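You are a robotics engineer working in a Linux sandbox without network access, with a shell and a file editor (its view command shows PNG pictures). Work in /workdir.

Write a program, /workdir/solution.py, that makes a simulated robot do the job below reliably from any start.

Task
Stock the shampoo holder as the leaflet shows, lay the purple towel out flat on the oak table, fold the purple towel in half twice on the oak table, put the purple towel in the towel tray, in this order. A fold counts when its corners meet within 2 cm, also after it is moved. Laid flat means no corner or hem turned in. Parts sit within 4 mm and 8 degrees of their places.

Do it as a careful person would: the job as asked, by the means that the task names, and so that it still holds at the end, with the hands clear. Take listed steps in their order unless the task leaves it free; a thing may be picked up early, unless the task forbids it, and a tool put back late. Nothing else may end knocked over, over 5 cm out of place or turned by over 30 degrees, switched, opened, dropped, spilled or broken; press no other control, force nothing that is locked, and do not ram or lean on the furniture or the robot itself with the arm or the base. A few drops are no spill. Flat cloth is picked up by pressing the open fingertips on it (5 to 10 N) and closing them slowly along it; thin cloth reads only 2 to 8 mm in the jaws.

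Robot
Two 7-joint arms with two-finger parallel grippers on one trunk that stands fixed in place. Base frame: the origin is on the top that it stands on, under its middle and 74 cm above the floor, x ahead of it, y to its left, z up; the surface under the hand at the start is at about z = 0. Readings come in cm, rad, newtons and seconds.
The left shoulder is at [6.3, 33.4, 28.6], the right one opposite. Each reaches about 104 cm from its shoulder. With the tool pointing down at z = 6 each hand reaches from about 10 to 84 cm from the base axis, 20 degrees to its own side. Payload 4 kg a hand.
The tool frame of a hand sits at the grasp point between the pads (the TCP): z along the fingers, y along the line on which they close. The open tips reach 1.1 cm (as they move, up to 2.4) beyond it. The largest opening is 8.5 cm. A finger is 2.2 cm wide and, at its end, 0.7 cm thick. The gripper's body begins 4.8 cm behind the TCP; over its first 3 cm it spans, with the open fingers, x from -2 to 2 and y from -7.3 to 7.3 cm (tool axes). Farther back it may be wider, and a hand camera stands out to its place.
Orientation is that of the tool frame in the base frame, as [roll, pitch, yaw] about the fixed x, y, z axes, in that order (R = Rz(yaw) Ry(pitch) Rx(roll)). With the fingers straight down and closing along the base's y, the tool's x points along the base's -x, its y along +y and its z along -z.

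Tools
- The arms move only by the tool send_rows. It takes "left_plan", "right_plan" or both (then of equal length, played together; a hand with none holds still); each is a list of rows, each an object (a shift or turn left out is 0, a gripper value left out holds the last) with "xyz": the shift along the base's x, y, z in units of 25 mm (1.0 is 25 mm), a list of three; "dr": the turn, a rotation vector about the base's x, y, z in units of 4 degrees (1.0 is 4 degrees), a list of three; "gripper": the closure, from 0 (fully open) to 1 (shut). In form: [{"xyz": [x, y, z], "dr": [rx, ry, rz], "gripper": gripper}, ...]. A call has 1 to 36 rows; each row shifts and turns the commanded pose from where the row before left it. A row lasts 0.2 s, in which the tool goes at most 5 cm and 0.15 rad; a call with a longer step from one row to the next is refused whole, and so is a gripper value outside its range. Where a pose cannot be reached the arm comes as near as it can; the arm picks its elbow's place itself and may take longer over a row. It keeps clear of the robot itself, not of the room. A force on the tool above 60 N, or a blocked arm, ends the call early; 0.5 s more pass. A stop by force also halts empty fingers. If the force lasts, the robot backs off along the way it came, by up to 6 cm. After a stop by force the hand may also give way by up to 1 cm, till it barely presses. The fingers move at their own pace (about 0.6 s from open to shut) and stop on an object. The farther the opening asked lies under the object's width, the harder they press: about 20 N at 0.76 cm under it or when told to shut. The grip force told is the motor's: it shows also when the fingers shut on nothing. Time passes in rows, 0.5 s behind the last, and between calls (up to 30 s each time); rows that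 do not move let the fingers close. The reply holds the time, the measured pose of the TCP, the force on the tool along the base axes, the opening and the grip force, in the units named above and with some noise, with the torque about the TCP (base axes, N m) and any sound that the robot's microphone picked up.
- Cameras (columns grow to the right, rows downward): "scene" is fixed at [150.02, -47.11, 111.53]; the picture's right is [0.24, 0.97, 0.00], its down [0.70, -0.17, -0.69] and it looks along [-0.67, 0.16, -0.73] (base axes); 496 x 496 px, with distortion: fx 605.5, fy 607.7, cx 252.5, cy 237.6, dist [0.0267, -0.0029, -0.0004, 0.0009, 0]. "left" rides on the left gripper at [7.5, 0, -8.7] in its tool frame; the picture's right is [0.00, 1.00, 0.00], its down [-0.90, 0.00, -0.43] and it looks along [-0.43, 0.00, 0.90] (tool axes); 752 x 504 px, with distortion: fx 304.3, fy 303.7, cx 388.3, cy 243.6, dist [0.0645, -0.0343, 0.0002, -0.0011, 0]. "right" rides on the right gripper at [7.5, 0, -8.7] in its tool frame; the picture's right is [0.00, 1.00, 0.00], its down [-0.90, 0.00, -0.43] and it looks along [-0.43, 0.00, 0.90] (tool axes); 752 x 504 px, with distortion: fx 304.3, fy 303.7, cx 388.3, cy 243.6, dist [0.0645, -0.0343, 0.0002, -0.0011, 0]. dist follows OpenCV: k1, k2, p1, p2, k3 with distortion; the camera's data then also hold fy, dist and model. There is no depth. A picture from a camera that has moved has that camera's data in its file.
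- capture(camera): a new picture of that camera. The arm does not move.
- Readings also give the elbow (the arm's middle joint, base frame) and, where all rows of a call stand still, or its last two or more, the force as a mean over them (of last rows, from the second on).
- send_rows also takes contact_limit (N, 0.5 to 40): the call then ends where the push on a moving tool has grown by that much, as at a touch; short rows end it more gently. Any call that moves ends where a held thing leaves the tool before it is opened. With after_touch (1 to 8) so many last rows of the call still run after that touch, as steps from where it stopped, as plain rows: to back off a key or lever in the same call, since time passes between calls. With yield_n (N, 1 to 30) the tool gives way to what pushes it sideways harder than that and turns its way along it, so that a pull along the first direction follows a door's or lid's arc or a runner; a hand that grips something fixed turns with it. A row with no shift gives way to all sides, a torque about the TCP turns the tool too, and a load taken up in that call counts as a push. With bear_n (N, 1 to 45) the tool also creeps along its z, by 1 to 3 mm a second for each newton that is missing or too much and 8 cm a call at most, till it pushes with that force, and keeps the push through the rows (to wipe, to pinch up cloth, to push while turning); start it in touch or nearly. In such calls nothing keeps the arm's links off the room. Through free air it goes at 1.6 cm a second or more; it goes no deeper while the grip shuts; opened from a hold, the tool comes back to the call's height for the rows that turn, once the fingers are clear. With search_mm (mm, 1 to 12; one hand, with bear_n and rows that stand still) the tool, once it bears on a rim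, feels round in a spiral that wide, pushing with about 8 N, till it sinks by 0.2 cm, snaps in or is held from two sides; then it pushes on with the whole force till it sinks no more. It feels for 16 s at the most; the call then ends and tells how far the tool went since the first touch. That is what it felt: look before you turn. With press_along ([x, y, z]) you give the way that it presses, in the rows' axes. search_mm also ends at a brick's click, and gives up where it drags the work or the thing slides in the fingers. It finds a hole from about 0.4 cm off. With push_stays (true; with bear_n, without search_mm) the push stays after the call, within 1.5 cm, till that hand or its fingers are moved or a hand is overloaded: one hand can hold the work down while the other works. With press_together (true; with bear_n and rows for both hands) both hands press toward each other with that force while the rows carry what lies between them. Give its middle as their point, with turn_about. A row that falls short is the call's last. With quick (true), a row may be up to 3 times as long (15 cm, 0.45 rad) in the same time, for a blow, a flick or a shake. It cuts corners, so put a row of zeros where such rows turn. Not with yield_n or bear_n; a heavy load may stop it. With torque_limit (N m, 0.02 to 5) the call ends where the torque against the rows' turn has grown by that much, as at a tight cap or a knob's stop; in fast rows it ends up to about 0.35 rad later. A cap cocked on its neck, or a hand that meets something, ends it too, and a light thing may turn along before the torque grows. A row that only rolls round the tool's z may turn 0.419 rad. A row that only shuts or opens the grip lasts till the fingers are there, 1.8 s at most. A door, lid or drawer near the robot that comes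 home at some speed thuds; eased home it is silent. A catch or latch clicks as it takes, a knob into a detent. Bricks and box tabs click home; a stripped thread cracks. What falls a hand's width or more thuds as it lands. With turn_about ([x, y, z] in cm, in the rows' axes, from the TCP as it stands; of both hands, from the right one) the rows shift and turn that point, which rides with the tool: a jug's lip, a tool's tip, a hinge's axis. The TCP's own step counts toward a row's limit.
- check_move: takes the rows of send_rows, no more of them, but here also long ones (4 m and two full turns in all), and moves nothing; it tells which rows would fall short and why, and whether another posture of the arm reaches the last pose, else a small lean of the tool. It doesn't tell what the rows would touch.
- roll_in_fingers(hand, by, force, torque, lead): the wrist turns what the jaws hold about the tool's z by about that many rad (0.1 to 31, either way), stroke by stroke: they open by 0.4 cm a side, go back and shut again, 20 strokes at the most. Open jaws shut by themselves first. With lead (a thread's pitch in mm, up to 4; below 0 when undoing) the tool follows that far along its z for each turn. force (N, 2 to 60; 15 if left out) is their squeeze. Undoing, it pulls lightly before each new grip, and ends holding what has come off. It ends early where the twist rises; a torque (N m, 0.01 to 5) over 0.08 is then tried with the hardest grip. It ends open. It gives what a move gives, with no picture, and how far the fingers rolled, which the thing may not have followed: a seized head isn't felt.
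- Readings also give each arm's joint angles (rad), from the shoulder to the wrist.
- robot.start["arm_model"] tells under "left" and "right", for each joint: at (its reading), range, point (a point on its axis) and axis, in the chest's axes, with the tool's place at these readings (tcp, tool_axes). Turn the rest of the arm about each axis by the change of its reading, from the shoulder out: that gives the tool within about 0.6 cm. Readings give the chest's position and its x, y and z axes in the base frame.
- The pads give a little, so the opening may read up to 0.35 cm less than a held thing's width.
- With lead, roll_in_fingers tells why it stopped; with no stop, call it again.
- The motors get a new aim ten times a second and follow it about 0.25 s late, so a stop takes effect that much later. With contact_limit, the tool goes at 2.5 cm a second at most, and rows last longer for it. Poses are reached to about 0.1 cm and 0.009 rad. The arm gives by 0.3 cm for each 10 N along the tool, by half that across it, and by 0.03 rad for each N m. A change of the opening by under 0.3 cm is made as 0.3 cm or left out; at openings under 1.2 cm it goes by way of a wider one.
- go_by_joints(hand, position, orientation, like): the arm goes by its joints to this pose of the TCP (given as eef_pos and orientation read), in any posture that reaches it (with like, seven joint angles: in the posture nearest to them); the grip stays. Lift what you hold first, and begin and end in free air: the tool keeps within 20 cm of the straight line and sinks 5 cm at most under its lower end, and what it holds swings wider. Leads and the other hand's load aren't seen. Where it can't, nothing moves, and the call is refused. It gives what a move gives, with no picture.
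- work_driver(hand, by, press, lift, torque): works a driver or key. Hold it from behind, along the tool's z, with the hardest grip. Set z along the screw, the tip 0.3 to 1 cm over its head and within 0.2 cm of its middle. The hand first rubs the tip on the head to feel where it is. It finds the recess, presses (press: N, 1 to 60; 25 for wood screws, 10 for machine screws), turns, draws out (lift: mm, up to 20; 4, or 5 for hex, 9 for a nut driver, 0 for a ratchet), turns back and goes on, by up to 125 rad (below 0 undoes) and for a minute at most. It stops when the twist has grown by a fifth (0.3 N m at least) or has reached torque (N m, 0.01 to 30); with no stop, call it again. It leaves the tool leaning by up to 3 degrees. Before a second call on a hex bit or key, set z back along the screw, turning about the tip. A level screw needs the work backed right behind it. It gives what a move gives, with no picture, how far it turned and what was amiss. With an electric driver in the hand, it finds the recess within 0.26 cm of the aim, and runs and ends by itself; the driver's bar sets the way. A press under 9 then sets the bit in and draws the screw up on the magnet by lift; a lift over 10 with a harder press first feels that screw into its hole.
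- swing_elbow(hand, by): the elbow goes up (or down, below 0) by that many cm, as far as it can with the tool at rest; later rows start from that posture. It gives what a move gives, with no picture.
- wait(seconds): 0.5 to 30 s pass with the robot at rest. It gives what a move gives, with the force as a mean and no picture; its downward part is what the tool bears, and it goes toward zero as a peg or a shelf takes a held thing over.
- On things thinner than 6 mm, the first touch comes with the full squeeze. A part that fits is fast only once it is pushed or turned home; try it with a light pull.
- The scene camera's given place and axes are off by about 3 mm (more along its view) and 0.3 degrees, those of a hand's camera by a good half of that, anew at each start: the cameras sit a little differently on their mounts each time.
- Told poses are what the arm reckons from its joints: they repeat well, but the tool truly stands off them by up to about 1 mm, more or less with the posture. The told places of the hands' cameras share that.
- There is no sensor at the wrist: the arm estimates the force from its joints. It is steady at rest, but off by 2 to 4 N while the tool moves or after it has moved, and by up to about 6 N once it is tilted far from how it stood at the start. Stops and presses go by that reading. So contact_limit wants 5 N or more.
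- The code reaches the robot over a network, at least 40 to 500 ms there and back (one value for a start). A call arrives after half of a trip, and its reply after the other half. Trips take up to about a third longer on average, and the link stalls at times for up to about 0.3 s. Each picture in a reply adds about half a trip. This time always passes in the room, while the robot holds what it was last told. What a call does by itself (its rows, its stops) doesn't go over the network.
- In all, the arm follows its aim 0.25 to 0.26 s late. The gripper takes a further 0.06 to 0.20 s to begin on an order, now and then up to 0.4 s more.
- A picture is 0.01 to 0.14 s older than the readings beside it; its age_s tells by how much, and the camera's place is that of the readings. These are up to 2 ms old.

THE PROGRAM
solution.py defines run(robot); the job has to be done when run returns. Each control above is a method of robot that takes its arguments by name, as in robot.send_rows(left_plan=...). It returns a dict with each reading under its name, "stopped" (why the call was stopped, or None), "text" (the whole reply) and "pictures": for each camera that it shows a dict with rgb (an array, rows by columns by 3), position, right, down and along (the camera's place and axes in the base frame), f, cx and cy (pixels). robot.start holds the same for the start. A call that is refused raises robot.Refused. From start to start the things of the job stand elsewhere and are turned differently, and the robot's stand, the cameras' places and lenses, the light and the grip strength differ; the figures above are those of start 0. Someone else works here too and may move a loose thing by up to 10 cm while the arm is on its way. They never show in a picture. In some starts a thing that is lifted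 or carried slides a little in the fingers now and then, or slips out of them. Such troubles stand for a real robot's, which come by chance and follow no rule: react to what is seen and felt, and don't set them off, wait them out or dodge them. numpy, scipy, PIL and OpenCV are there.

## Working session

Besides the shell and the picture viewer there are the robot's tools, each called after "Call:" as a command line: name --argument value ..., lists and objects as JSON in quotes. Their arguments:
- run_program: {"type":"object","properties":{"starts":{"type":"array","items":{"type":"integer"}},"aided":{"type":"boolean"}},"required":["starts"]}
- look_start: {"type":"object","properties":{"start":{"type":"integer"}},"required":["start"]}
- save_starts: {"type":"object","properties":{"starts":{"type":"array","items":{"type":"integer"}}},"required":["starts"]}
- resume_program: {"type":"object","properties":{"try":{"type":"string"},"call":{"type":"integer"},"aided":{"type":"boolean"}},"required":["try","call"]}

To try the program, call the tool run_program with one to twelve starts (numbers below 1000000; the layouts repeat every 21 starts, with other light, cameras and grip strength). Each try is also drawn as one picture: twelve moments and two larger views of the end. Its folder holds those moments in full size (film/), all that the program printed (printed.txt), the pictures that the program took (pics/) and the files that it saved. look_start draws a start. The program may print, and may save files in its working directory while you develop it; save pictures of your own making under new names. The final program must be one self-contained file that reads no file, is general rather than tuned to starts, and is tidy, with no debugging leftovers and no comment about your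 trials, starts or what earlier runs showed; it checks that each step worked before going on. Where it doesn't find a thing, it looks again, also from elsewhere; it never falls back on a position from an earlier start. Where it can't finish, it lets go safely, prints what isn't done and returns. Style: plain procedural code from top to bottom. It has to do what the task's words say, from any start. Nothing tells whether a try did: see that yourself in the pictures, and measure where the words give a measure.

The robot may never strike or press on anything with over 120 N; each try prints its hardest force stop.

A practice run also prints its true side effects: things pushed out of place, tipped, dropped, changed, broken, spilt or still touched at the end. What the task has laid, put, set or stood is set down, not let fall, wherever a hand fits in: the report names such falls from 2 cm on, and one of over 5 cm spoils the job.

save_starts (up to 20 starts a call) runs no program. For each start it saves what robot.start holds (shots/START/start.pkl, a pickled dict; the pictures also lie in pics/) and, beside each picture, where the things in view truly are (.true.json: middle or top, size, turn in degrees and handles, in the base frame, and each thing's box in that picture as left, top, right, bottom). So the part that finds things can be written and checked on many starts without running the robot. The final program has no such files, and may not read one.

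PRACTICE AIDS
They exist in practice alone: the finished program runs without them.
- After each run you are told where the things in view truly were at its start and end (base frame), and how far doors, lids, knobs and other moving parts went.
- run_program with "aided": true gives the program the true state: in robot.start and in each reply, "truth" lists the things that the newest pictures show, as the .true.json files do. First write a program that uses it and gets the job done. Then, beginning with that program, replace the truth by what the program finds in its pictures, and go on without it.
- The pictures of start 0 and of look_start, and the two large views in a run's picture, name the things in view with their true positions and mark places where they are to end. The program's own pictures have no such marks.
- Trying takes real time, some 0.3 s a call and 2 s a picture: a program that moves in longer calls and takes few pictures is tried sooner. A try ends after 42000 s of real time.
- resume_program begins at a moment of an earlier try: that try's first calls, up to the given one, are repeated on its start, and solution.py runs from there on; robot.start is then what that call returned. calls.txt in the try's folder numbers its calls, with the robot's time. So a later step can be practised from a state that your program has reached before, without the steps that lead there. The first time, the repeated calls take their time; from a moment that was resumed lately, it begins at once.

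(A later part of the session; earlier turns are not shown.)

```bash
cd /workdir; head -330 src/d_towel.py
```

```text
# ---------------------------------------------------------------- seeing the towel

TOWEL = np.array([43.5, 26.0])
STEP = 0.2


def footprint(views, around, height):
    """The outline of the largest purple patch, anticlockwise in even steps, and its points at which no view sees on."""
    fine = 0.15
    cells = around[:2] + np.stack(np.meshgrid(*[np.arange(-48, 48, fine)] * 2), -1)
    purple, known = np.zeros((2, *cells.shape[:2]))
    for view in views[::-1]:
        values, seen = sample(view, 'purple', at_height(cells, height))
        purple, known = np.where(seen > 0, values, purple), np.maximum(known, seen)
    mask = cv2.morphologyEx((purple > 0.5).astype(np.uint8), cv2.MORPH_OPEN, np.ones((3, 3)))
    mask = cv2.morphologyEx(mask, cv2.MORPH_CLOSE, cv2.getStructuringElement(cv2.MORPH_ELLIPSE, (9, 9)))
    contours = cv2.findContours(mask, cv2.RETR_EXTERNAL, cv2.CHAIN_APPROX_NONE)[0]
    if max(map(cv2.contourArea, contours), default=0) * fine ** 2 < 15:
        return None, None
    columns, rows = max(contours, key=cv2.contourArea)[::-1, 0].T
    hidden = ndimage.minimum_filter(known, 7, mode='constant')[rows, columns] == 0
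    points = ndimage.gaussian_filter1d(cells[rows, columns], 1.5, axis=0, mode='wrap')
    points = np.vstack([points, points[:1]])
    run = np.r_[0, np.cumsum(length(np.diff(points, axis=0)))]
    outline = np.stack([np.interp(np.arange(0, run[-1], STEP), run, axis) for axis in points.T], -1)
    return outline, cells[rows, columns][hidden]


def box_of(outline):
    """The place, with x along the long side, and the size of the smallest rectangle round an outline."""
    centre, size, angle = cv2.minAreaRect(outline.astype(np.float32))
    return np.r_[centre, np.radians(angle) + (size[0] < size[1]) * np.pi / 2], np.sort(size)[::-1]


def area(outline):
    return cv2.contourArea(outline.astype(np.float32))


def note_towel(place, size):
    world['towel'] = np.array(place, float)
    blocks['towel'] = [(*place, *np.maximum(size / 2 - 2, 0), 2.0, 3.0)]


def spot_towel(views):
    """Notes roughly where the towel lies, from views of the whole table."""
    patches, count = ndimage.label((from_above(views, 'purple', 1.5)[0] > 0.7) & (within(world['table'], TABLE) > 0))
    if count == 0:
        raise Trouble('the towel was not found')
    note_towel(*box_of(GRID[patches == 1 + np.argmax(np.bincount(patches.ravel())[1:])]))


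def observe_towel(height=0.4):
    """Looks at the towel from above till its whole outline is seen, and returns that."""
    views, target, spread = [], world['towel'], np.array([-0.15, 0, 0.15])
    hand = min(HANDS, key=lambda hand: length(target[:2] - SHOULDER[hand][:2]) - 8 * (('mount', hand) in state))
    park(other(hand))
    for _ in range(7):
        headings = (world['towel'][2] + np.array([[1], [-1]]) * np.pi / 2 + spread).ravel()
        view = look_down(hand, target, 43, headings=headings, tilts=(-0.17, -0.3, 0.0))
        views.append(without(view, ['leaflet'] + list(PARTS)))
        outline, hidden = footprint(views, world['towel'], height)
        if outline is None:
            spot_towel(tour())
            views, target = [], world['towel']
            hand = min(HANDS, key=lambda hand: length(target[:2] - SHOULDER[hand][:2]))
        elif len(hidden) > 3 and len(views) < 4:
            target, spread = hidden[random.integers(len(hidden))], np.arange(-1.2, 1.3, 0.4)
        else:
            note_towel(*box_of(outline))
            log('towel', r1(world['towel'], 2), r1(box_of(outline)[1], 2), 'area', r1(area(outline) / TOWEL.prod(), 3), len(views), tt())
            return outline
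    raise Trouble('the towel was not found')


def find_tips(outline):
    """The outline's convex tips, each as (likeness to a true corner, index, point, directions of its two edges)."""
    index, legs = np.arange(len(outline)), []
    for steps in (np.arange(3, 21), -np.arange(3, 21)):
        points = outline[(index[:, None] + steps) % len(outline)]
        middle = points.mean(1)
        along = unit(points[:, 9:].mean(1) - points[:, :9].mean(1))
        legs.append((middle, along, ((points - middle[:, None]) * normal(along)[:, None]).sum(-1).std(1)))
    (first, ahead, rough), (second, behind, uneven) = legs
    angles = bearing(behind) - bearing(ahead)
    angles %= 2 * np.pi
    crossing = first + ahead * (((second - first) * normal(behind)).sum(-1) / np.minimum(-np.sin(angles), -0.2))[:, None]
    blunt = length(crossing - outline)
    flaws = ((angles - np.pi / 2) / 0.35) ** 2 + (rough ** 2 + uneven ** 2) / 0.15 ** 2 + (blunt / 0.7) ** 2
    flaws[angles > 2.6] = np.inf
    best = index[(flaws == ndimage.minimum_filter1d(flaws, 31, mode='wrap')) & np.isfinite(flaws)]
    return [(1 / (1 + flaws[i] / 2), i, crossing[i] if blunt[i] < 0.8 else outline[i], (ahead[i], behind[i])) for i in best]


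def flat_corners(outline):
    """The four corners, anticlockwise and beginning with a long edge, if the towel lies flat; else None."""
    tips = sorted(find_tips(outline), key=lambda tip: -tip[0])[:4]
    if len(tips) < 4 or tips[-1][0] < 0.5 or area(outline) < 0.96 * TOWEL.prod():
        return None
    corners = np.array([tip[2] for tip in sorted(tips, key=lambda tip: tip[1])])
    corners = np.roll(corners, int(length(corners[1] - corners[0]) < length(corners[2] - corners[1])), 0)
    sides = length(np.roll(corners, -1, 0) - corners).reshape(2, 2)
    skew = length(corners[2] - corners[0]) - length(corners[3] - corners[1])
    log('flat?', r1(sides, 2), r1(skew, 2), r1([tip[0] for tip in tips], 2))
    return corners if (abs(sides - TOWEL) < (1.5, 1.0)).all() and abs(skew) < 2.0 else None


def rim_point(outline, origin, way):
    """Where a line from inside leaves the outline."""
    offsets = outline - origin
    near = (abs(offsets @ normal(way)) < 1.0) & (offsets @ way > 0)
    return origin + way * (np.median(offsets[near] @ way) if near.any() else 0.0)


# ---------------------------------------------------------------- handling cloth

# Ways to take an edge: the opening, the finger that stays (1 inner, -1 outer) and how far inside the edge it stands,
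# the height that the lower finger aims for, how much higher the inner finger is, the most roll spent on that, the
# closing per row, the least reading of a good grip, the roll at letting go, and the height of the edge.
NIP = dict(width=4.0, stays=1, pin=3.5, depth=-0.1, step=0.19, roll=0.08, pace=1.0, least=0.1, ending=0.0, top=0.4)
WIDE_NIP = dict(width=6.0, stays=1, pin=5.2, depth=-0.2, step=0.7, roll=0.3, pace=0.6, least=0.6, ending=-0.6, top=0.4)
RIDGE = dict(width=8.0, stays=-1, pin=1.3, depth=1.1, step=0.0, roll=0.0, pace=0.5, least=1.5, ending=0.0, top=1.6)
TUG = dict(width=5.5, stays=1, pin=4.8, depth=-0.15, step=1.3, roll=0.3, pace=0.6, least=0.7, ending=0.3, top=1.5)
INSET = 1.8
LEANS = np.array([(tilt, roll) for tilt in np.arange(-5, 6) * 0.2 for roll in np.arange(-4, 5) * 0.2])
LEANED = np.array([tool(0.0, *lean) for lean in LEANS])


def at_tip(tips, rotations, width=0.8):
    """Where the TCP is when the lowest part of the fingertips is at these points."""
    across = rotations[..., 0]
    rise = at_height(across * np.clip(across[..., 2:] / 0.4, -1, 1), abs(across[..., 2]))
    return tips + 1.1 * rise + (width / 2 + 0.7) * abs(rotations[..., 2:, 1]) * UP - fingertip(width) * rotations[..., 2]


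def room(hand, path, width):
    return np.minimum(slack(hand, *path), clearance(hand, path, width, ignore=['towel'], alone=True))


def tightness(gap):
    """What it costs to have little room; it rises steeply where there is none."""
    return 0.5 * np.maximum(3 - gap, 0) + 10 * np.maximum(0.5 - gap, 0)


def held_point(edge, inward, style):
    """Where the shut fingertips are after taking an edge."""
    in_tray = within(world['tray'], TRAY, edge) > 0
    return at_height(edge + (style['pin'] - 0.3 * style['stays']) * inward, 0.4 + 0.5 * in_tray)


def lean_along(hand, grip, tips, headings):
    """Poses that take the fingertips from a grip through points, leaning as little as reach and room allow; their cost."""
    edge, inward, heading, style = grip
    rotations = turned(np.r_[heading, headings][:, None] * UP)[:, None] @ LEANED
    tips = np.vstack([held_point(edge, inward, style), tips])
    positions = at_tip(tips[:, None], rotations)
    costs = tightness(room(hand, (positions, rotations), 4.0)) + length(LEANS)
    opened = at_tip(tips[0] - at_height(inward, 0.0) * style['stays'] * (style['width'] / 2 - 0.3), rotations[0], style['width'])
    side = np.sign(inward @ normal(direction(heading)))
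    costs[0] += tightness(room(hand, (opened, rotations[0]), style['width'])) + 8 * LEANS[:, 0] ** 2
    costs[0] += 1000 * (abs(LEANS[:, 1] - side * style['roll']) > 0.11)
    costs[-1] += 4 * LEANS[:, 0] ** 2 + 30 * (LEANS[:, 1] - side * style['ending']) ** 2
    changes = length(LEANS[:, None] - LEANS)
    total, origins = costs[0], []
    for cost, distance in zip(costs[1:], length(np.diff(tips, axis=0))):
        options = total[:, None] + 30 * changes ** 2 / (distance + 1)
        origins.append(options.argmin(0))
        total = options.min(0) + cost
    chosen = [total.argmin()]
    for origin in origins[::-1]:
        chosen.insert(0, origin[chosen[0]])
    return [(positions[k, s], rotations[k, s]) for k, s in enumerate(chosen)], total.min()


def plan_hands(options):
    """The cheapest of the options for each hand, as (cost, grips, routes); the cost is infinite if it does not work.

    An option is (grip, fingertip points, headings, own cost), and a grip is (edge point, inward way, heading, style)."""
    choices = [[(hand, grip, *lean_along(hand, grip, tips, headings), extra) for grip, tips, headings, extra in own]
               for hand, own in options.items()]
    combinations = sorted(itertools.product(*choices), key=lambda picks: sum(pick[3] + pick[4] for pick in picks))
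    for picks in combinations[:4]:
        routes = {hand: poses for hand, _, poses, _, _ in picks}
        paths = through(routes, 2.5)
        gaps = [room(hand, paths[hand], 1.0).min() for hand in paths]
        gaps += [room(hand, routes[hand][0], grip[3]['width']) for hand, grip, *_ in picks]
        if len(paths) == 2:
            gaps.append(arms_apart(*[spheres(hand, *paths[hand], 3.0) for hand in paths]).min() - 3)
        if min(gaps) > -0.3:
            return sum(pick[3] + pick[4] for pick in picks), {pick[0]: pick[1] for pick in picks}, routes
    return np.inf, None, None


def cheapest(plans):
    return min(plans, key=lambda plan: plan[0], default=(np.inf, None, None))


def pinch(hand, grip, rotation):
    """Takes an edge: one fingertip presses on the cloth and stays, the other slides in along the table."""
    edge, inward, heading, style = grip
    width = style['width']
    floor = held_point(edge, inward, style)[2] - 0.4
    upright_jaws = tool(heading, np.arctan2(-rotation[2, 0], -rotation[2, 2]))

    def fingers(gap, height):
        roll, gap = min(style['step'] / (gap + 0.7), style['roll']), max(gap, 0.6)
        rotation = turned(-roll * at_height(normal(inward), 0.0)) @ upright_jaws
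        middle = edge + inward * (style['pin'] - style['stays'] * gap / 2 * np.cos(roll))
        return at_tip(at_height(middle, floor + height), rotation, gap), rotation

    travel(hand, fingers(width, 7.0), width)
    steps = np.arange(-2.0, 2.0, 0.05)
    purple, seen = sample(look(hand), 'purple', at_height(edge + steps[:, None] * inward, floor + style['top']))
    shift = steps[np.argmax(np.cumsum((0.5 - purple) * seen))]
    log('pinch', hand, r1(edge), r1(inward, 2), 'tilt', r1(np.arcsin(rotation[2, 0]), 2), 'shift', r1(shift, 2), r1(seen.mean(), 2))
    if seen.all():
        if abs(shift) > 1.8:
            raise Trouble('the towel is not where it was')
        edge = edge + shift * inward
    depth = style['depth']
    move({hand: [fingers(width, 5.0)]})
    if not move({hand: [fingers(width, depth + 1.4)]}, 0.5, contact_limit=12):
        depth += max(pose(hand)[0][2] - fingers(width, depth)[0][2] - 0.3, 0)
    gaps = np.r_[[width] * 4, np.linspace(width, 0, int(width / style['pace']) + 2)[1:], 0, 0, 0]
    heights = depth + np.r_[0.7, 0.3, np.zeros(len(gaps) - 3), 0.8]
    done = play({hand: [np.array(part) for part in zip(*map(fingers, gaps, heights))]}, gaps)
    log('   shut', done, r1(depth, 2), opening(hand), r1(force(hand)))
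    if not done or opening(hand) < style['least']:
        raise Trouble('the towel is not in the fingers')


def take_towel(grips, routes):
    for hand in HANDS:
        if hand not in grips or contorted(hand):
            park(hand)
    for hand in sorted(grips, key=lambda hand: length(pose(hand)[0][:2] - world['towel'][:2])):
        pinch(hand, grips[hand], routes[hand][0][1])


def carry_towel(routes, step=2.0):
    if not move(routes, step) or min(opening(hand) for hand in routes) < 0.1:
        raise Trouble('the towel slipped')


def release_towel(hands, width):
    log('   laid', state.update(laid=[opening(hand) for hand in hands]) or state['laid'], tt())
    paths = {}
    for hand in hands:
        position, rotation = pose(hand)
        rise = (width - 1) / 2 * abs(rotation[2, 1]) * UP
        away = unit(UP - rotation[:, 2])
        steps = np.array([0.4 * rise, 0.8 * rise, rise, rise] + [rise + gone * away for gone in (1.5, 4, 7, 10)])
        paths[hand] = position + steps, np.repeat(rotation[None], len(steps), 0)
    play(paths, np.r_[0.4 * width, 0.7 * width, [width] * 6])


def set_towel_down():
    """After a mishap: lowers whatever the hands may still hold till it touches, and lets go."""
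    hands = [hand for hand in HANDS if opening(hand) < 2.2]
    holding = [hand for hand in hands if opening(hand) > 0.1]
    for hand in hands:
        if hand not in holding:
            set_opening([hand], 3.0)
    for hand in holding:
        position, rotation = pose(hand)
        spots = position[:2] + np.linspace(0, 1, 6)[:, None] * (world['spread'][:2] - position[:2])
        lows = [leaned(hand, at_height(spot, 7.0), tool(heading_of(rotation))) for spot in spots]
        low = max(lows, key=lambda low: min(room(hand, low, 5.0), clearance(hand, low, 5.0, ignore=['towel']), 3.0))
        if position[2] > 8:
            travel(hand, low, ignore=['towel'], step=2.0)
        world['towel'][:2] = pose(hand)[0][:2]
        release_towel([hand], 5.0)


# ---------------------------------------------------------------- laying the towel out

def hands_for(first, second):
    """Which hand takes which of two points, so that the arms do not cross."""
    middle = (first + second) / 2
    return HANDS if (first - second) @ normal(unit(middle)) > 0 else HANDS[::-1]


def choose_spread():
    """A place for the flat towel that is clear of everything, with both long edges within reach of both hands."""
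    rim = polygon_outline(at_height(rectangle(TOWEL), 0.0), 3.0)(None)[0]
    rim = np.vstack([rim, at_height(rectangle(TOWEL), 0.0), 0.5 * rim])
    boxes = stand_boxes() + [box for name in blocks if name != 'towel' for box in blocks[name]]
    tilts = np.arange(-4, 5) * 0.2
    jaws = np.array([tool(flip, tilt) for flip in (0, np.pi) for tilt in tilts])

    def cost(place):
        points = placed(place, rim)
        margin = min(box_distance(points, boxes).min(), within(world['table'], TABLE, points).min() + 1)
        if margin < 0:
            return 1000 - margin
        corners = placed(place, rectangle(TOWEL - (2 * INSET, 4.0)))
        rotations = turned(place[2] * UP) @ jaws
        edges = []
        for ends in (corners[:2], corners[2:]):
            total, arms = 0.0, []
            for hand, end in zip(hands_for(*ends), ends):
                positions = at_tip(at_height(end, 0.4), rotations)
                costs = tightness(room(hand, (positions, rotations), 5.0) - 1) + 8 * np.tile(tilts, 2) ** 2
                total += costs.min()
                arms.append(spheres(hand, positions[costs.argmin()], rotations[costs.argmin()], 5.0))
            edges.append(total + tightness(arms_apart(*arms) - 6))
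        return 2 * tightness(margin - 1.5) + min(edges) + 0.5 * max(edges)

    table = world['table']
    places = [np.r_[placed(table, random.uniform(-0.5, 0.5, 2) * (np.array(TABLE) - TOWEL[1])), random.uniform(0, np.pi)]
              for _ in range(1500)]
    ranked = sorted((cost(place), *place) for place in places)
    for scatter in (4.0, 2.5, 1.5, 1.0):
        places = np.repeat(np.array(ranked[:12])[:, 1:], 10, 0) + random.normal(0, scatter, (120, 3)) * (1, 1, 0.04)
        ranked = sorted(ranked[:12] + [(cost(place), *place) for place in places])
    log('spread', r1(ranked[0], 2))
    world['spread'] = np.array(ranked[0][1:])


def corner_grips(tip, toward, style):
    """The two ways round in which a hand can take a corner by the edge that runs most nearly toward a point."""
    _, _, point, legs = tip
    along, beside = sorted(legs, key=lambda leg: -leg @ (toward - point))
    inward = normal(along) * np.sign(normal(along) @ beside)
    sharp = max(along @ beside, 0) / max(inward @ beside, 0.5)
    edge = point + along * (INSET + sharp * style['pin'] / 2)
    return [(edge, inward, bearing(along) + flip, style) for flip in (0, np.pi)]
```

```bash
cd /workdir; tail -n +331 src/d_towel.py
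```

```text
def plan_lay(first, second, way):
    """Takes two corners and lays the towel down on its place, moving one way across it."""
    centre, pair = world['spread'][:2], np.array([first[2], second[2]])
    across = way * normal(direction(world['spread'][2]))
    ends = placed(world['spread'], [(TOWEL[0] / 2 - INSET, 0), (INSET - TOWEL[0] / 2, 0)])
    hands = hands_for(*pair)
    ends = ends if hands_for(*ends) == hands else ends[::-1]
    span = min(length(pair[0] - pair[1]) - 2 * INSET, TOWEL[0] - 2 * INSET - 3)
    swing = wrap(bearing(ends[0] - ends[1]) - bearing(pair[0] - pair[1]))
    options = {}
    for hand, tip, partner, end, side in zip(hands, (first, second), pair[::-1], ends, (1, -1)):
        options[hand] = []
        for grip in corner_grips(tip, partner, NIP):
            heading = grip[2] + swing
            heading += wrap(2 * (world['spread'][2] - heading)) / 2
            start, line = centre - 15.5 * across, bearing(pair[0] - pair[1])
            tips = [at_height(held_point(*grip[:2], NIP), 8.0)]
            tips += [at_height(pair.mean(0) + share * (start - pair.mean(0)) + side * span / 2 * direction(line + share * swing), z)
                     for share, z in ((0.15, 24), (0.6, 29), (1.0, 29))]
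            tips += [at_height(end + shift * across, z) for shift, z in ((-15.5, 29), (-12.3, 22.3), (-2.3, 12.6), (7.2, 3.6), (10.4, 0.9))]
            headings = grip[2] + (heading - grip[2]) * np.r_[0, 0.15, 0.6, np.ones(6)]
            options[hand].append((grip, tips, headings, 0.0))
    return plan_hands(options)


def lay_by_two(grips, routes):
    """Hangs the towel by two corners, pulls the edge between them taut and lays it down."""
    take_towel(grips, routes)
    carry_towel({hand: poses[1:5] for hand, poses in routes.items()}, 2.5)
    outward = {hand: unit(at_height(routes[hand][5][0] - routes[other(hand)][5][0], 0.0)) for hand in HANDS}
    log('   hang', [r1(force(hand)) for hand in HANDS], tt())
    free = move({hand: [(routes[hand][5][0] + 0.8 * outward[hand], routes[hand][5][1])] for hand in HANDS}, 0.3, contact_limit=6)
    log('   taut', free, r1(length(pose('left')[0] - pose('right')[0])), [r1(force(hand)) for hand in HANDS], tt())
    lack = {hand: ((routes[hand][5][0] - pose(hand)[0]) @ outward[hand] + 0.4) * outward[hand] for hand in HANDS}
    carry_towel({hand: [(position - lack[hand], rotation) for position, rotation in routes[hand][5:]] for hand in HANDS})
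    state['lays'].append(np.array([pose(hand)[0][:2] for hand in HANDS]))
    release_towel(HANDS, 5.5)
    note_towel(world['spread'], TOWEL)


def plan_drag(tip, outline, hand, way):
    """Lifts the towel by one tip till it hangs free, and trails it out along its place."""
    along, middle = way * direction(world['spread'][2]), outline.mean(0)
    tips = [at_height(tip[2], 9.0), at_height((tip[2] + middle) / 2, 28.0), at_height(middle, 49.0)]
    tips += [at_height(world['spread'][:2] + shift * along, z) for shift, z in ((-21, 49), (-14, 37), (11, 10), (22, 1.1))]
    options = []
    for grip in [grip for leg in tip[3] for grip in corner_grips(tip, tip[2] + leg, NIP)]:
        heading = grip[2] + bearing(along) - bearing(-tip[3][0] - tip[3][1])
        options.append((grip, tips, [grip[2]] * 3 + [heading] * 4, 0.0))
    return plan_hands({hand: options})


def lay_by_one(grips, routes):
    take_towel(grips, routes)
    carry_towel({hand: poses[1:] for hand, poses in routes.items()}, 2.5)
    release_towel(list(grips), 5.5)
    note_towel(world['spread'], TOWEL)
    state['lays'] = []


def pair_worth(first, second, outline):
    """How much it promises to hang the towel by two tips: most for the ends of a long edge, then for any far apart."""
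    gap, steps = length(first[2] - second[2]), abs(first[1] - second[1])
    straight = min(steps, len(outline) - steps) * STEP < 1.08 * gap
    if gap < TOWEL[1] + 4:
        return 0.0
    corners = first[0] * second[0] * (0.3 if gap > TOWEL[0] + 1.5 else 1.3 if straight and gap > TOWEL[0] - 8 else 1.0)
    return corners + 0.15 * gap / TOWEL[0]


def open_further(outline, doubt):
    """One step toward a flat towel: by a long edge if one shows, else by the best tip. Doubt adds chance."""
    tips = find_tips(outline)
    log('tips', [(r1(tip[0], 2), r1(tip[2])) for tip in tips])
    share = area(outline) / TOWEL.prod()
    pairs = []
    for pair in itertools.combinations(tips, 2) if share > (0.4 if len(state['lays']) < 3 else 0.8) else ():
        again = share < 0.8 and any(all(length(held - tip[2]).min() < 7 for tip in pair) for held in state['lays'])
        pairs.append((pair_worth(*pair, outline) * random.lognormal(0, doubt) * (0.4 if again else 1.0), pair))
    pairs = sorted((pair for pair in pairs if pair[0] > 0.1), key=lambda pair: -pair[0])[:4]
    plan = cheapest((cost - 25 * worth, grips, routes) for worth, pair in pairs
                    for cost, grips, routes in (plan_lay(*pair, way) for way in (1, -1)))
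    log('pairs', [(r1(worth, 2), r1(pair[0][2]), r1(pair[1][2])) for worth, pair in pairs], r1(plan[0]))
    if plan[1] and random.random() > doubt / 2:
        return lay_by_two(*plan[1:])
    tips = sorted(((tip[0] * random.lognormal(0, doubt), tip) for tip in tips), key=lambda tip: -tip[0])
    for some in (tips[:2], tips[2:]):
        plan = cheapest((cost - 40 * worth, grips, routes) for worth, tip in some for hand in HANDS
                        for cost, grips, routes in (plan_drag(tip, outline, hand, way) for way in (1, -1)))
        log('drag', r1(plan[0]))
        if plan[1]:
            return lay_by_one(*plan[1:])
    raise Trouble('no part of the towel is within reach')


# ---------------------------------------------------------------- folding it and putting it away

def fold_options(edge, inward, goal, style, apex, rise):
    """The two ways round in which a hand can take an edge and bring it over to a point in an arc."""
    start, angles = held_point(edge, inward, style), np.linspace(0, np.pi, 9)[1:]
    shares = (1 - np.cos(angles)) / 4 + angles / (2 * np.pi)
    tips = start + shares[:, None] * (at_height(goal, rise) - start) + apex * np.sin(angles)[:, None] * UP
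    return [((edge, inward, heading, style), tips, [heading] * len(tips), 0.0)
            for heading in bearing(inward) + np.array([1, -1]) * np.pi / 2]


def plan_first_fold(corners):
    """Brings one long edge over onto the other, with a hand at each end; also gives the ways to the open end and side."""
    plans = []
    for first, second, third, fourth in (corners, np.roll(corners, 2, 0)):
        along, onto = unit(second - first), unit(third - fourth)
        ends = ((first + INSET * along, fourth + INSET * onto), (second - INSET * along, third - INSET * onto))
        after, way = min((min(plan_second_fold(*pair, normal(onto))[0], 100), way) for pair, way in (((fourth, third), 1), ((third, fourth), -1)))
        offset = V['shear'] * way * onto - V['short1'] * normal(onto)
        cost, grips, routes = plan_hands({hand: fold_options(edge, normal(along), goal + offset, NIP, 9.0, 1.15)
                                          for hand, (edge, goal) in zip(hands_for(first, second), ends)})
        plans.append((cost + 0.5 * after, grips, routes, np.array([way * onto, normal(onto)])))
    return cheapest(plans)


def plan_second_fold(corner, goal, side):
    """Brings one end over onto the other, given their open corners, such that the result can be carried to the tray."""
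    inward = unit(goal - corner)
    edge, onto = corner - V['v2'] * side, goal - (V['v2'] - V['side2']) * side - V['short2'] * inward
    cost, grips, routes = cheapest(plan_hands({hand: fold_options(edge, inward, onto, WIDE_NIP, 15.0, 2.1)}) for hand in HANDS)
    return cost + min(plan_carry(goal, np.array([inward, side]))[0], 200), grips, routes


def plan_carry(corner, ways):
    """Pinches a ridge beside the open corner, so that all layers are held there, and trails the towel along the tray."""
    edge, tray, plans = corner - V['v3'] * ways[1], world['tray'], []
    start = held_point(edge, -ways[0], RIDGE)[:2]
    for along in (direction(tray[2] + np.pi / 2), direction(tray[2] - np.pi / 2)):
        swing = bearing(along) - bearing(ways[0])
        laid = ways @ turned(swing * UP)[:2, :2].T
        tips = [at_height(start + shift @ ways, z) for *shift, z in ((-1, 0, 5), (-5, -1.5, 13), (-8, -2.5, 22))]
        tips += [at_height(tray[:2] + np.add(shift, V['at']) @ laid, z) for *shift, z in V['lay']]
        options = [((edge, -ways[0], heading, RIDGE), tips, [heading] * 3 + [heading + swing] * len(V['lay']), 0.0)
                   for heading in bearing(ways[0]) + np.array([1, -1]) * np.pi / 2]
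        cost, grips, routes = cheapest(plan_hands({hand: options}) for hand in HANDS)
        plans.append((cost + min(plan_tug(tray[:2] + (V['at'][0] - 14, 0.5) @ laid, along)[0], 100), grips, routes, laid))
    return cheapest(plans)


def plan_tug(edge, inward):
    """Draws the folded end back along the tray, which pulls the ridge out of all layers."""
    start = held_point(edge, inward, TUG)[:2]
    tips = [at_height(start - shift * inward, 1.3) for shift in (1.0, (start - world['tray'][:2]) @ inward + V['pull'])]
    options = [((edge, inward, heading, TUG), tips, [heading] * 2, 0.0) for heading in bearing(inward) + np.array([1, -1]) * np.pi / 2]
    return cheapest(plan_hands({hand: options}) for hand in HANDS)


def touch(tips, line, width, step=1.0):
    """Takes the fingertips, set apart along a line, through some points with the hand as upright as it can be."""
    rotations = (turned((bearing(line) + np.array([[1], [-1]]) * np.pi / 2) * UP)[:, None] @ LEANED).reshape(-1, 3, 3)
    positions = at_tip(np.array(tips)[:, None], rotations, width)
    leaning = np.tile(length(LEANS) + 30 * LEANS[:, 1] ** 2, 2)
    gaps = np.array([room(hand, (positions, rotations), width).min(0) for hand in HANDS])
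    side, best = np.unravel_index(np.argmin(0.3 * tightness(gaps) + leaning), gaps.shape)
    hand, poses = HANDS[side], [(position, rotations[best]) for position in positions[:, best]]
    log('touch', hand, r1(LEANS[best % len(LEANS)]), r1(gaps[side, best]))
    if gaps[side, best] < -0.3:
        raise Trouble('the towel cannot be reached where it lies')
    park(other(hand))
    travel(hand, poses[0], width)
    if not move({hand: poses[1:]}, step):
        move({hand: [(pose(hand)[0] + 5 * UP, poses[0][1])]})
        raise Trouble('the hand met something')


def own_ways(ways):
    """The towel's axes as last seen, pointing like the given ones."""
    axes = direction(world['towel'][2] + np.arange(4) * np.pi / 2)
    return axes[np.argmax(ways @ axes.T, 1)]


def corner_of(outline, ways):
    """Where the rim lines that face these two ways meet."""
    centre, reach = world['towel'][:2], ((outline - world['towel'][:2]) @ ways.T).max(0)
    rims = [rim_point(outline, centre + (reach[1 - k] - 4) * ways[1 - k], ways[k]) for k in (0, 1)]
    return centre + ((rims - centre) * ways).sum(1) @ ways


HANGING = np.array([(0, 0, 2.4, drop, radius) for drop, radius in ((3, 6.0), (7, 6.5), (11, 5.5))])


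def perform(plan, width):
    grips, routes = plan[1:3]
    log('plan', r1(plan[0]), [(h, r1(np.arcsin(r[-1][1][2, :2]), 2)) for h, r in (routes or {}).items()])
    if grips is None:
        raise Trouble('the towel cannot be reached where it lies')
    take_towel(grips, routes)
    carry_towel({hand: poses[1:3] for hand, poses in routes.items()})
    for hand, (edge, inward, _, _) in grips.items():
        strip = edge + np.array([(across * inward + along * normal(inward)) for across in (0.7, 1.2, 1.7) for along in (-1, 0, 1)])
        purple, seen = sample(look(hand), 'purple', at_height(strip, 0.4))
        log('   left behind', r1((purple * seen).mean(), 2), r1(seen.mean(), 2), opening(hand), tt())
        if (purple * seen).mean() > 0.5:
            carry_towel({hand: [poses[1], (poses[0][0] + 0.8 * UP, poses[0][1])] for hand, poses in routes.items()})
            release_towel(list(grips), width)
            raise Trouble('a layer was left behind')
    carry_towel({hand: poses[3:] for hand, poses in routes.items()})
    release_towel(list(grips), width)


def folded_size(outline):
    """The length along two lines near the sides, and the width along two lines near the ends."""
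    place, size = box_of(outline)
    sizes = []
    for way, offset in ((direction(place[2]), size[1] / 2 - 2.5), (normal(direction(place[2])), size[0] / 2 - 2.5)):
        origins = [place[:2] + side * offset * normal(way) for side in (1, -1)]
        sizes.append([length(rim_point(outline, origin, way) - rim_point(outline, origin, -way)) for origin in origins])
    return np.array(sizes)


def stage_of(outline, before):
    """-1 for a rumpled towel, 0 for a flat one, then the number of its folds, and 3 once it is in the tray."""
    sizes = folded_size(outline)
    log('sizes', r1(sizes, 2), r1(area(outline) / box_of(outline)[1].prod(), 3), 'tray', r1(within(world['tray'], TRAY, outline).min(), 2))
    if before >= 1 and (abs(sizes - ((21.75,), (13.0,))) < 2.5).all():
        return 3 if before >= 2 and within(world['tray'], TRAY, outline).min() > 0 else 2
    if before >= 0 and (abs(sizes - ((43.5,), (13.0,))) < 2.5).all():
        return 1
    return -1 if flat_corners(outline) is None else 0


def locate_tray():
    hand = min(HANDS, key=lambda hand: abs(length(world['tray'][:2] - SHOULDER[hand][:2]) - 45))
    park(other(hand))
    view = look_down(hand, world['tray'], 43, headings=world['tray'][2] + np.array([0, 0.2, -0.2, 3.14, 3.34, 2.94]), tilts=(-0.17, -0.3, 0.0))
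    place, quality = fit_place([view], 'thing', world['tray'], at_height(rectangle(TRAY), 2.2), 3.0, 0.6)
    log('tray', r1(world['tray'], 2), r1(place, 2), r1(quality, 2), tr('towel tray'))
    if quality > 0.5:
        note('tray', place)


def put_towel_away():
    """Lays the towel flat, folds it twice and puts it in the tray, going by what each look shows."""
    choose_spread()
    stage, rounds, state['lays'] = -1, 0, []
    for _ in range(V["rounds"]):
        try:
            outline = observe_towel(0.4 + 0.5 * min(max(stage + 1, 0), 2) + 0.5 * (stage > 1))
            stage = stage_of(outline, stage)
            log('STAGE', stage)
            if stage == 3:
                return
            if stage >= 0:
                state['lays'] = [world['towel'][None, :2]] * 3
            if stage == 2:
                locate_tray()
                way = direction(world['towel'][2]) * np.sign(direction(world['towel'][2]) @ state['fold way'])
                perform(plan_carry(rim_point(outline, world['towel'][:2], way), -way), 6.5)
                note_towel(world['tray'] + (0, 0, np.pi / 2), TOWEL / 2)
            elif stage == 1:
                plans = []
                for way in (direction(world['towel'][2]), -direction(world['towel'][2])):
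                    cost, grips, routes = plan_second_fold(*[rim_point(outline, world['towel'][:2], end) for end in (-way, way)])
                    plans.append((cost - 15 * way @ state['fold way'], grips, routes, way))
                plan = cheapest(plans)
                log('way', r1(plan[3], 2), r1(plan[3] @ state['fold way']))
                perform(plan, 6.5)
                state['fold way'] = plan[3]
                note_towel(world['towel'] + np.r_[TOWEL[0] / 4 * plan[3], 0], TOWEL / 2)
            elif stage == 0:
                plan = plan_first_fold(flat_corners(outline))
                perform(plan, 5.5)
                state['fold way'] = plan[3]
            else:
                open_further(outline, min(0.12 * max(rounds - 2, 0), 0.7))
                rounds += 1
        except Trouble as trouble:
            log('TROUBLE', trouble)
            set_towel_down()
    raise Trouble('the towel would not go as planned')
```

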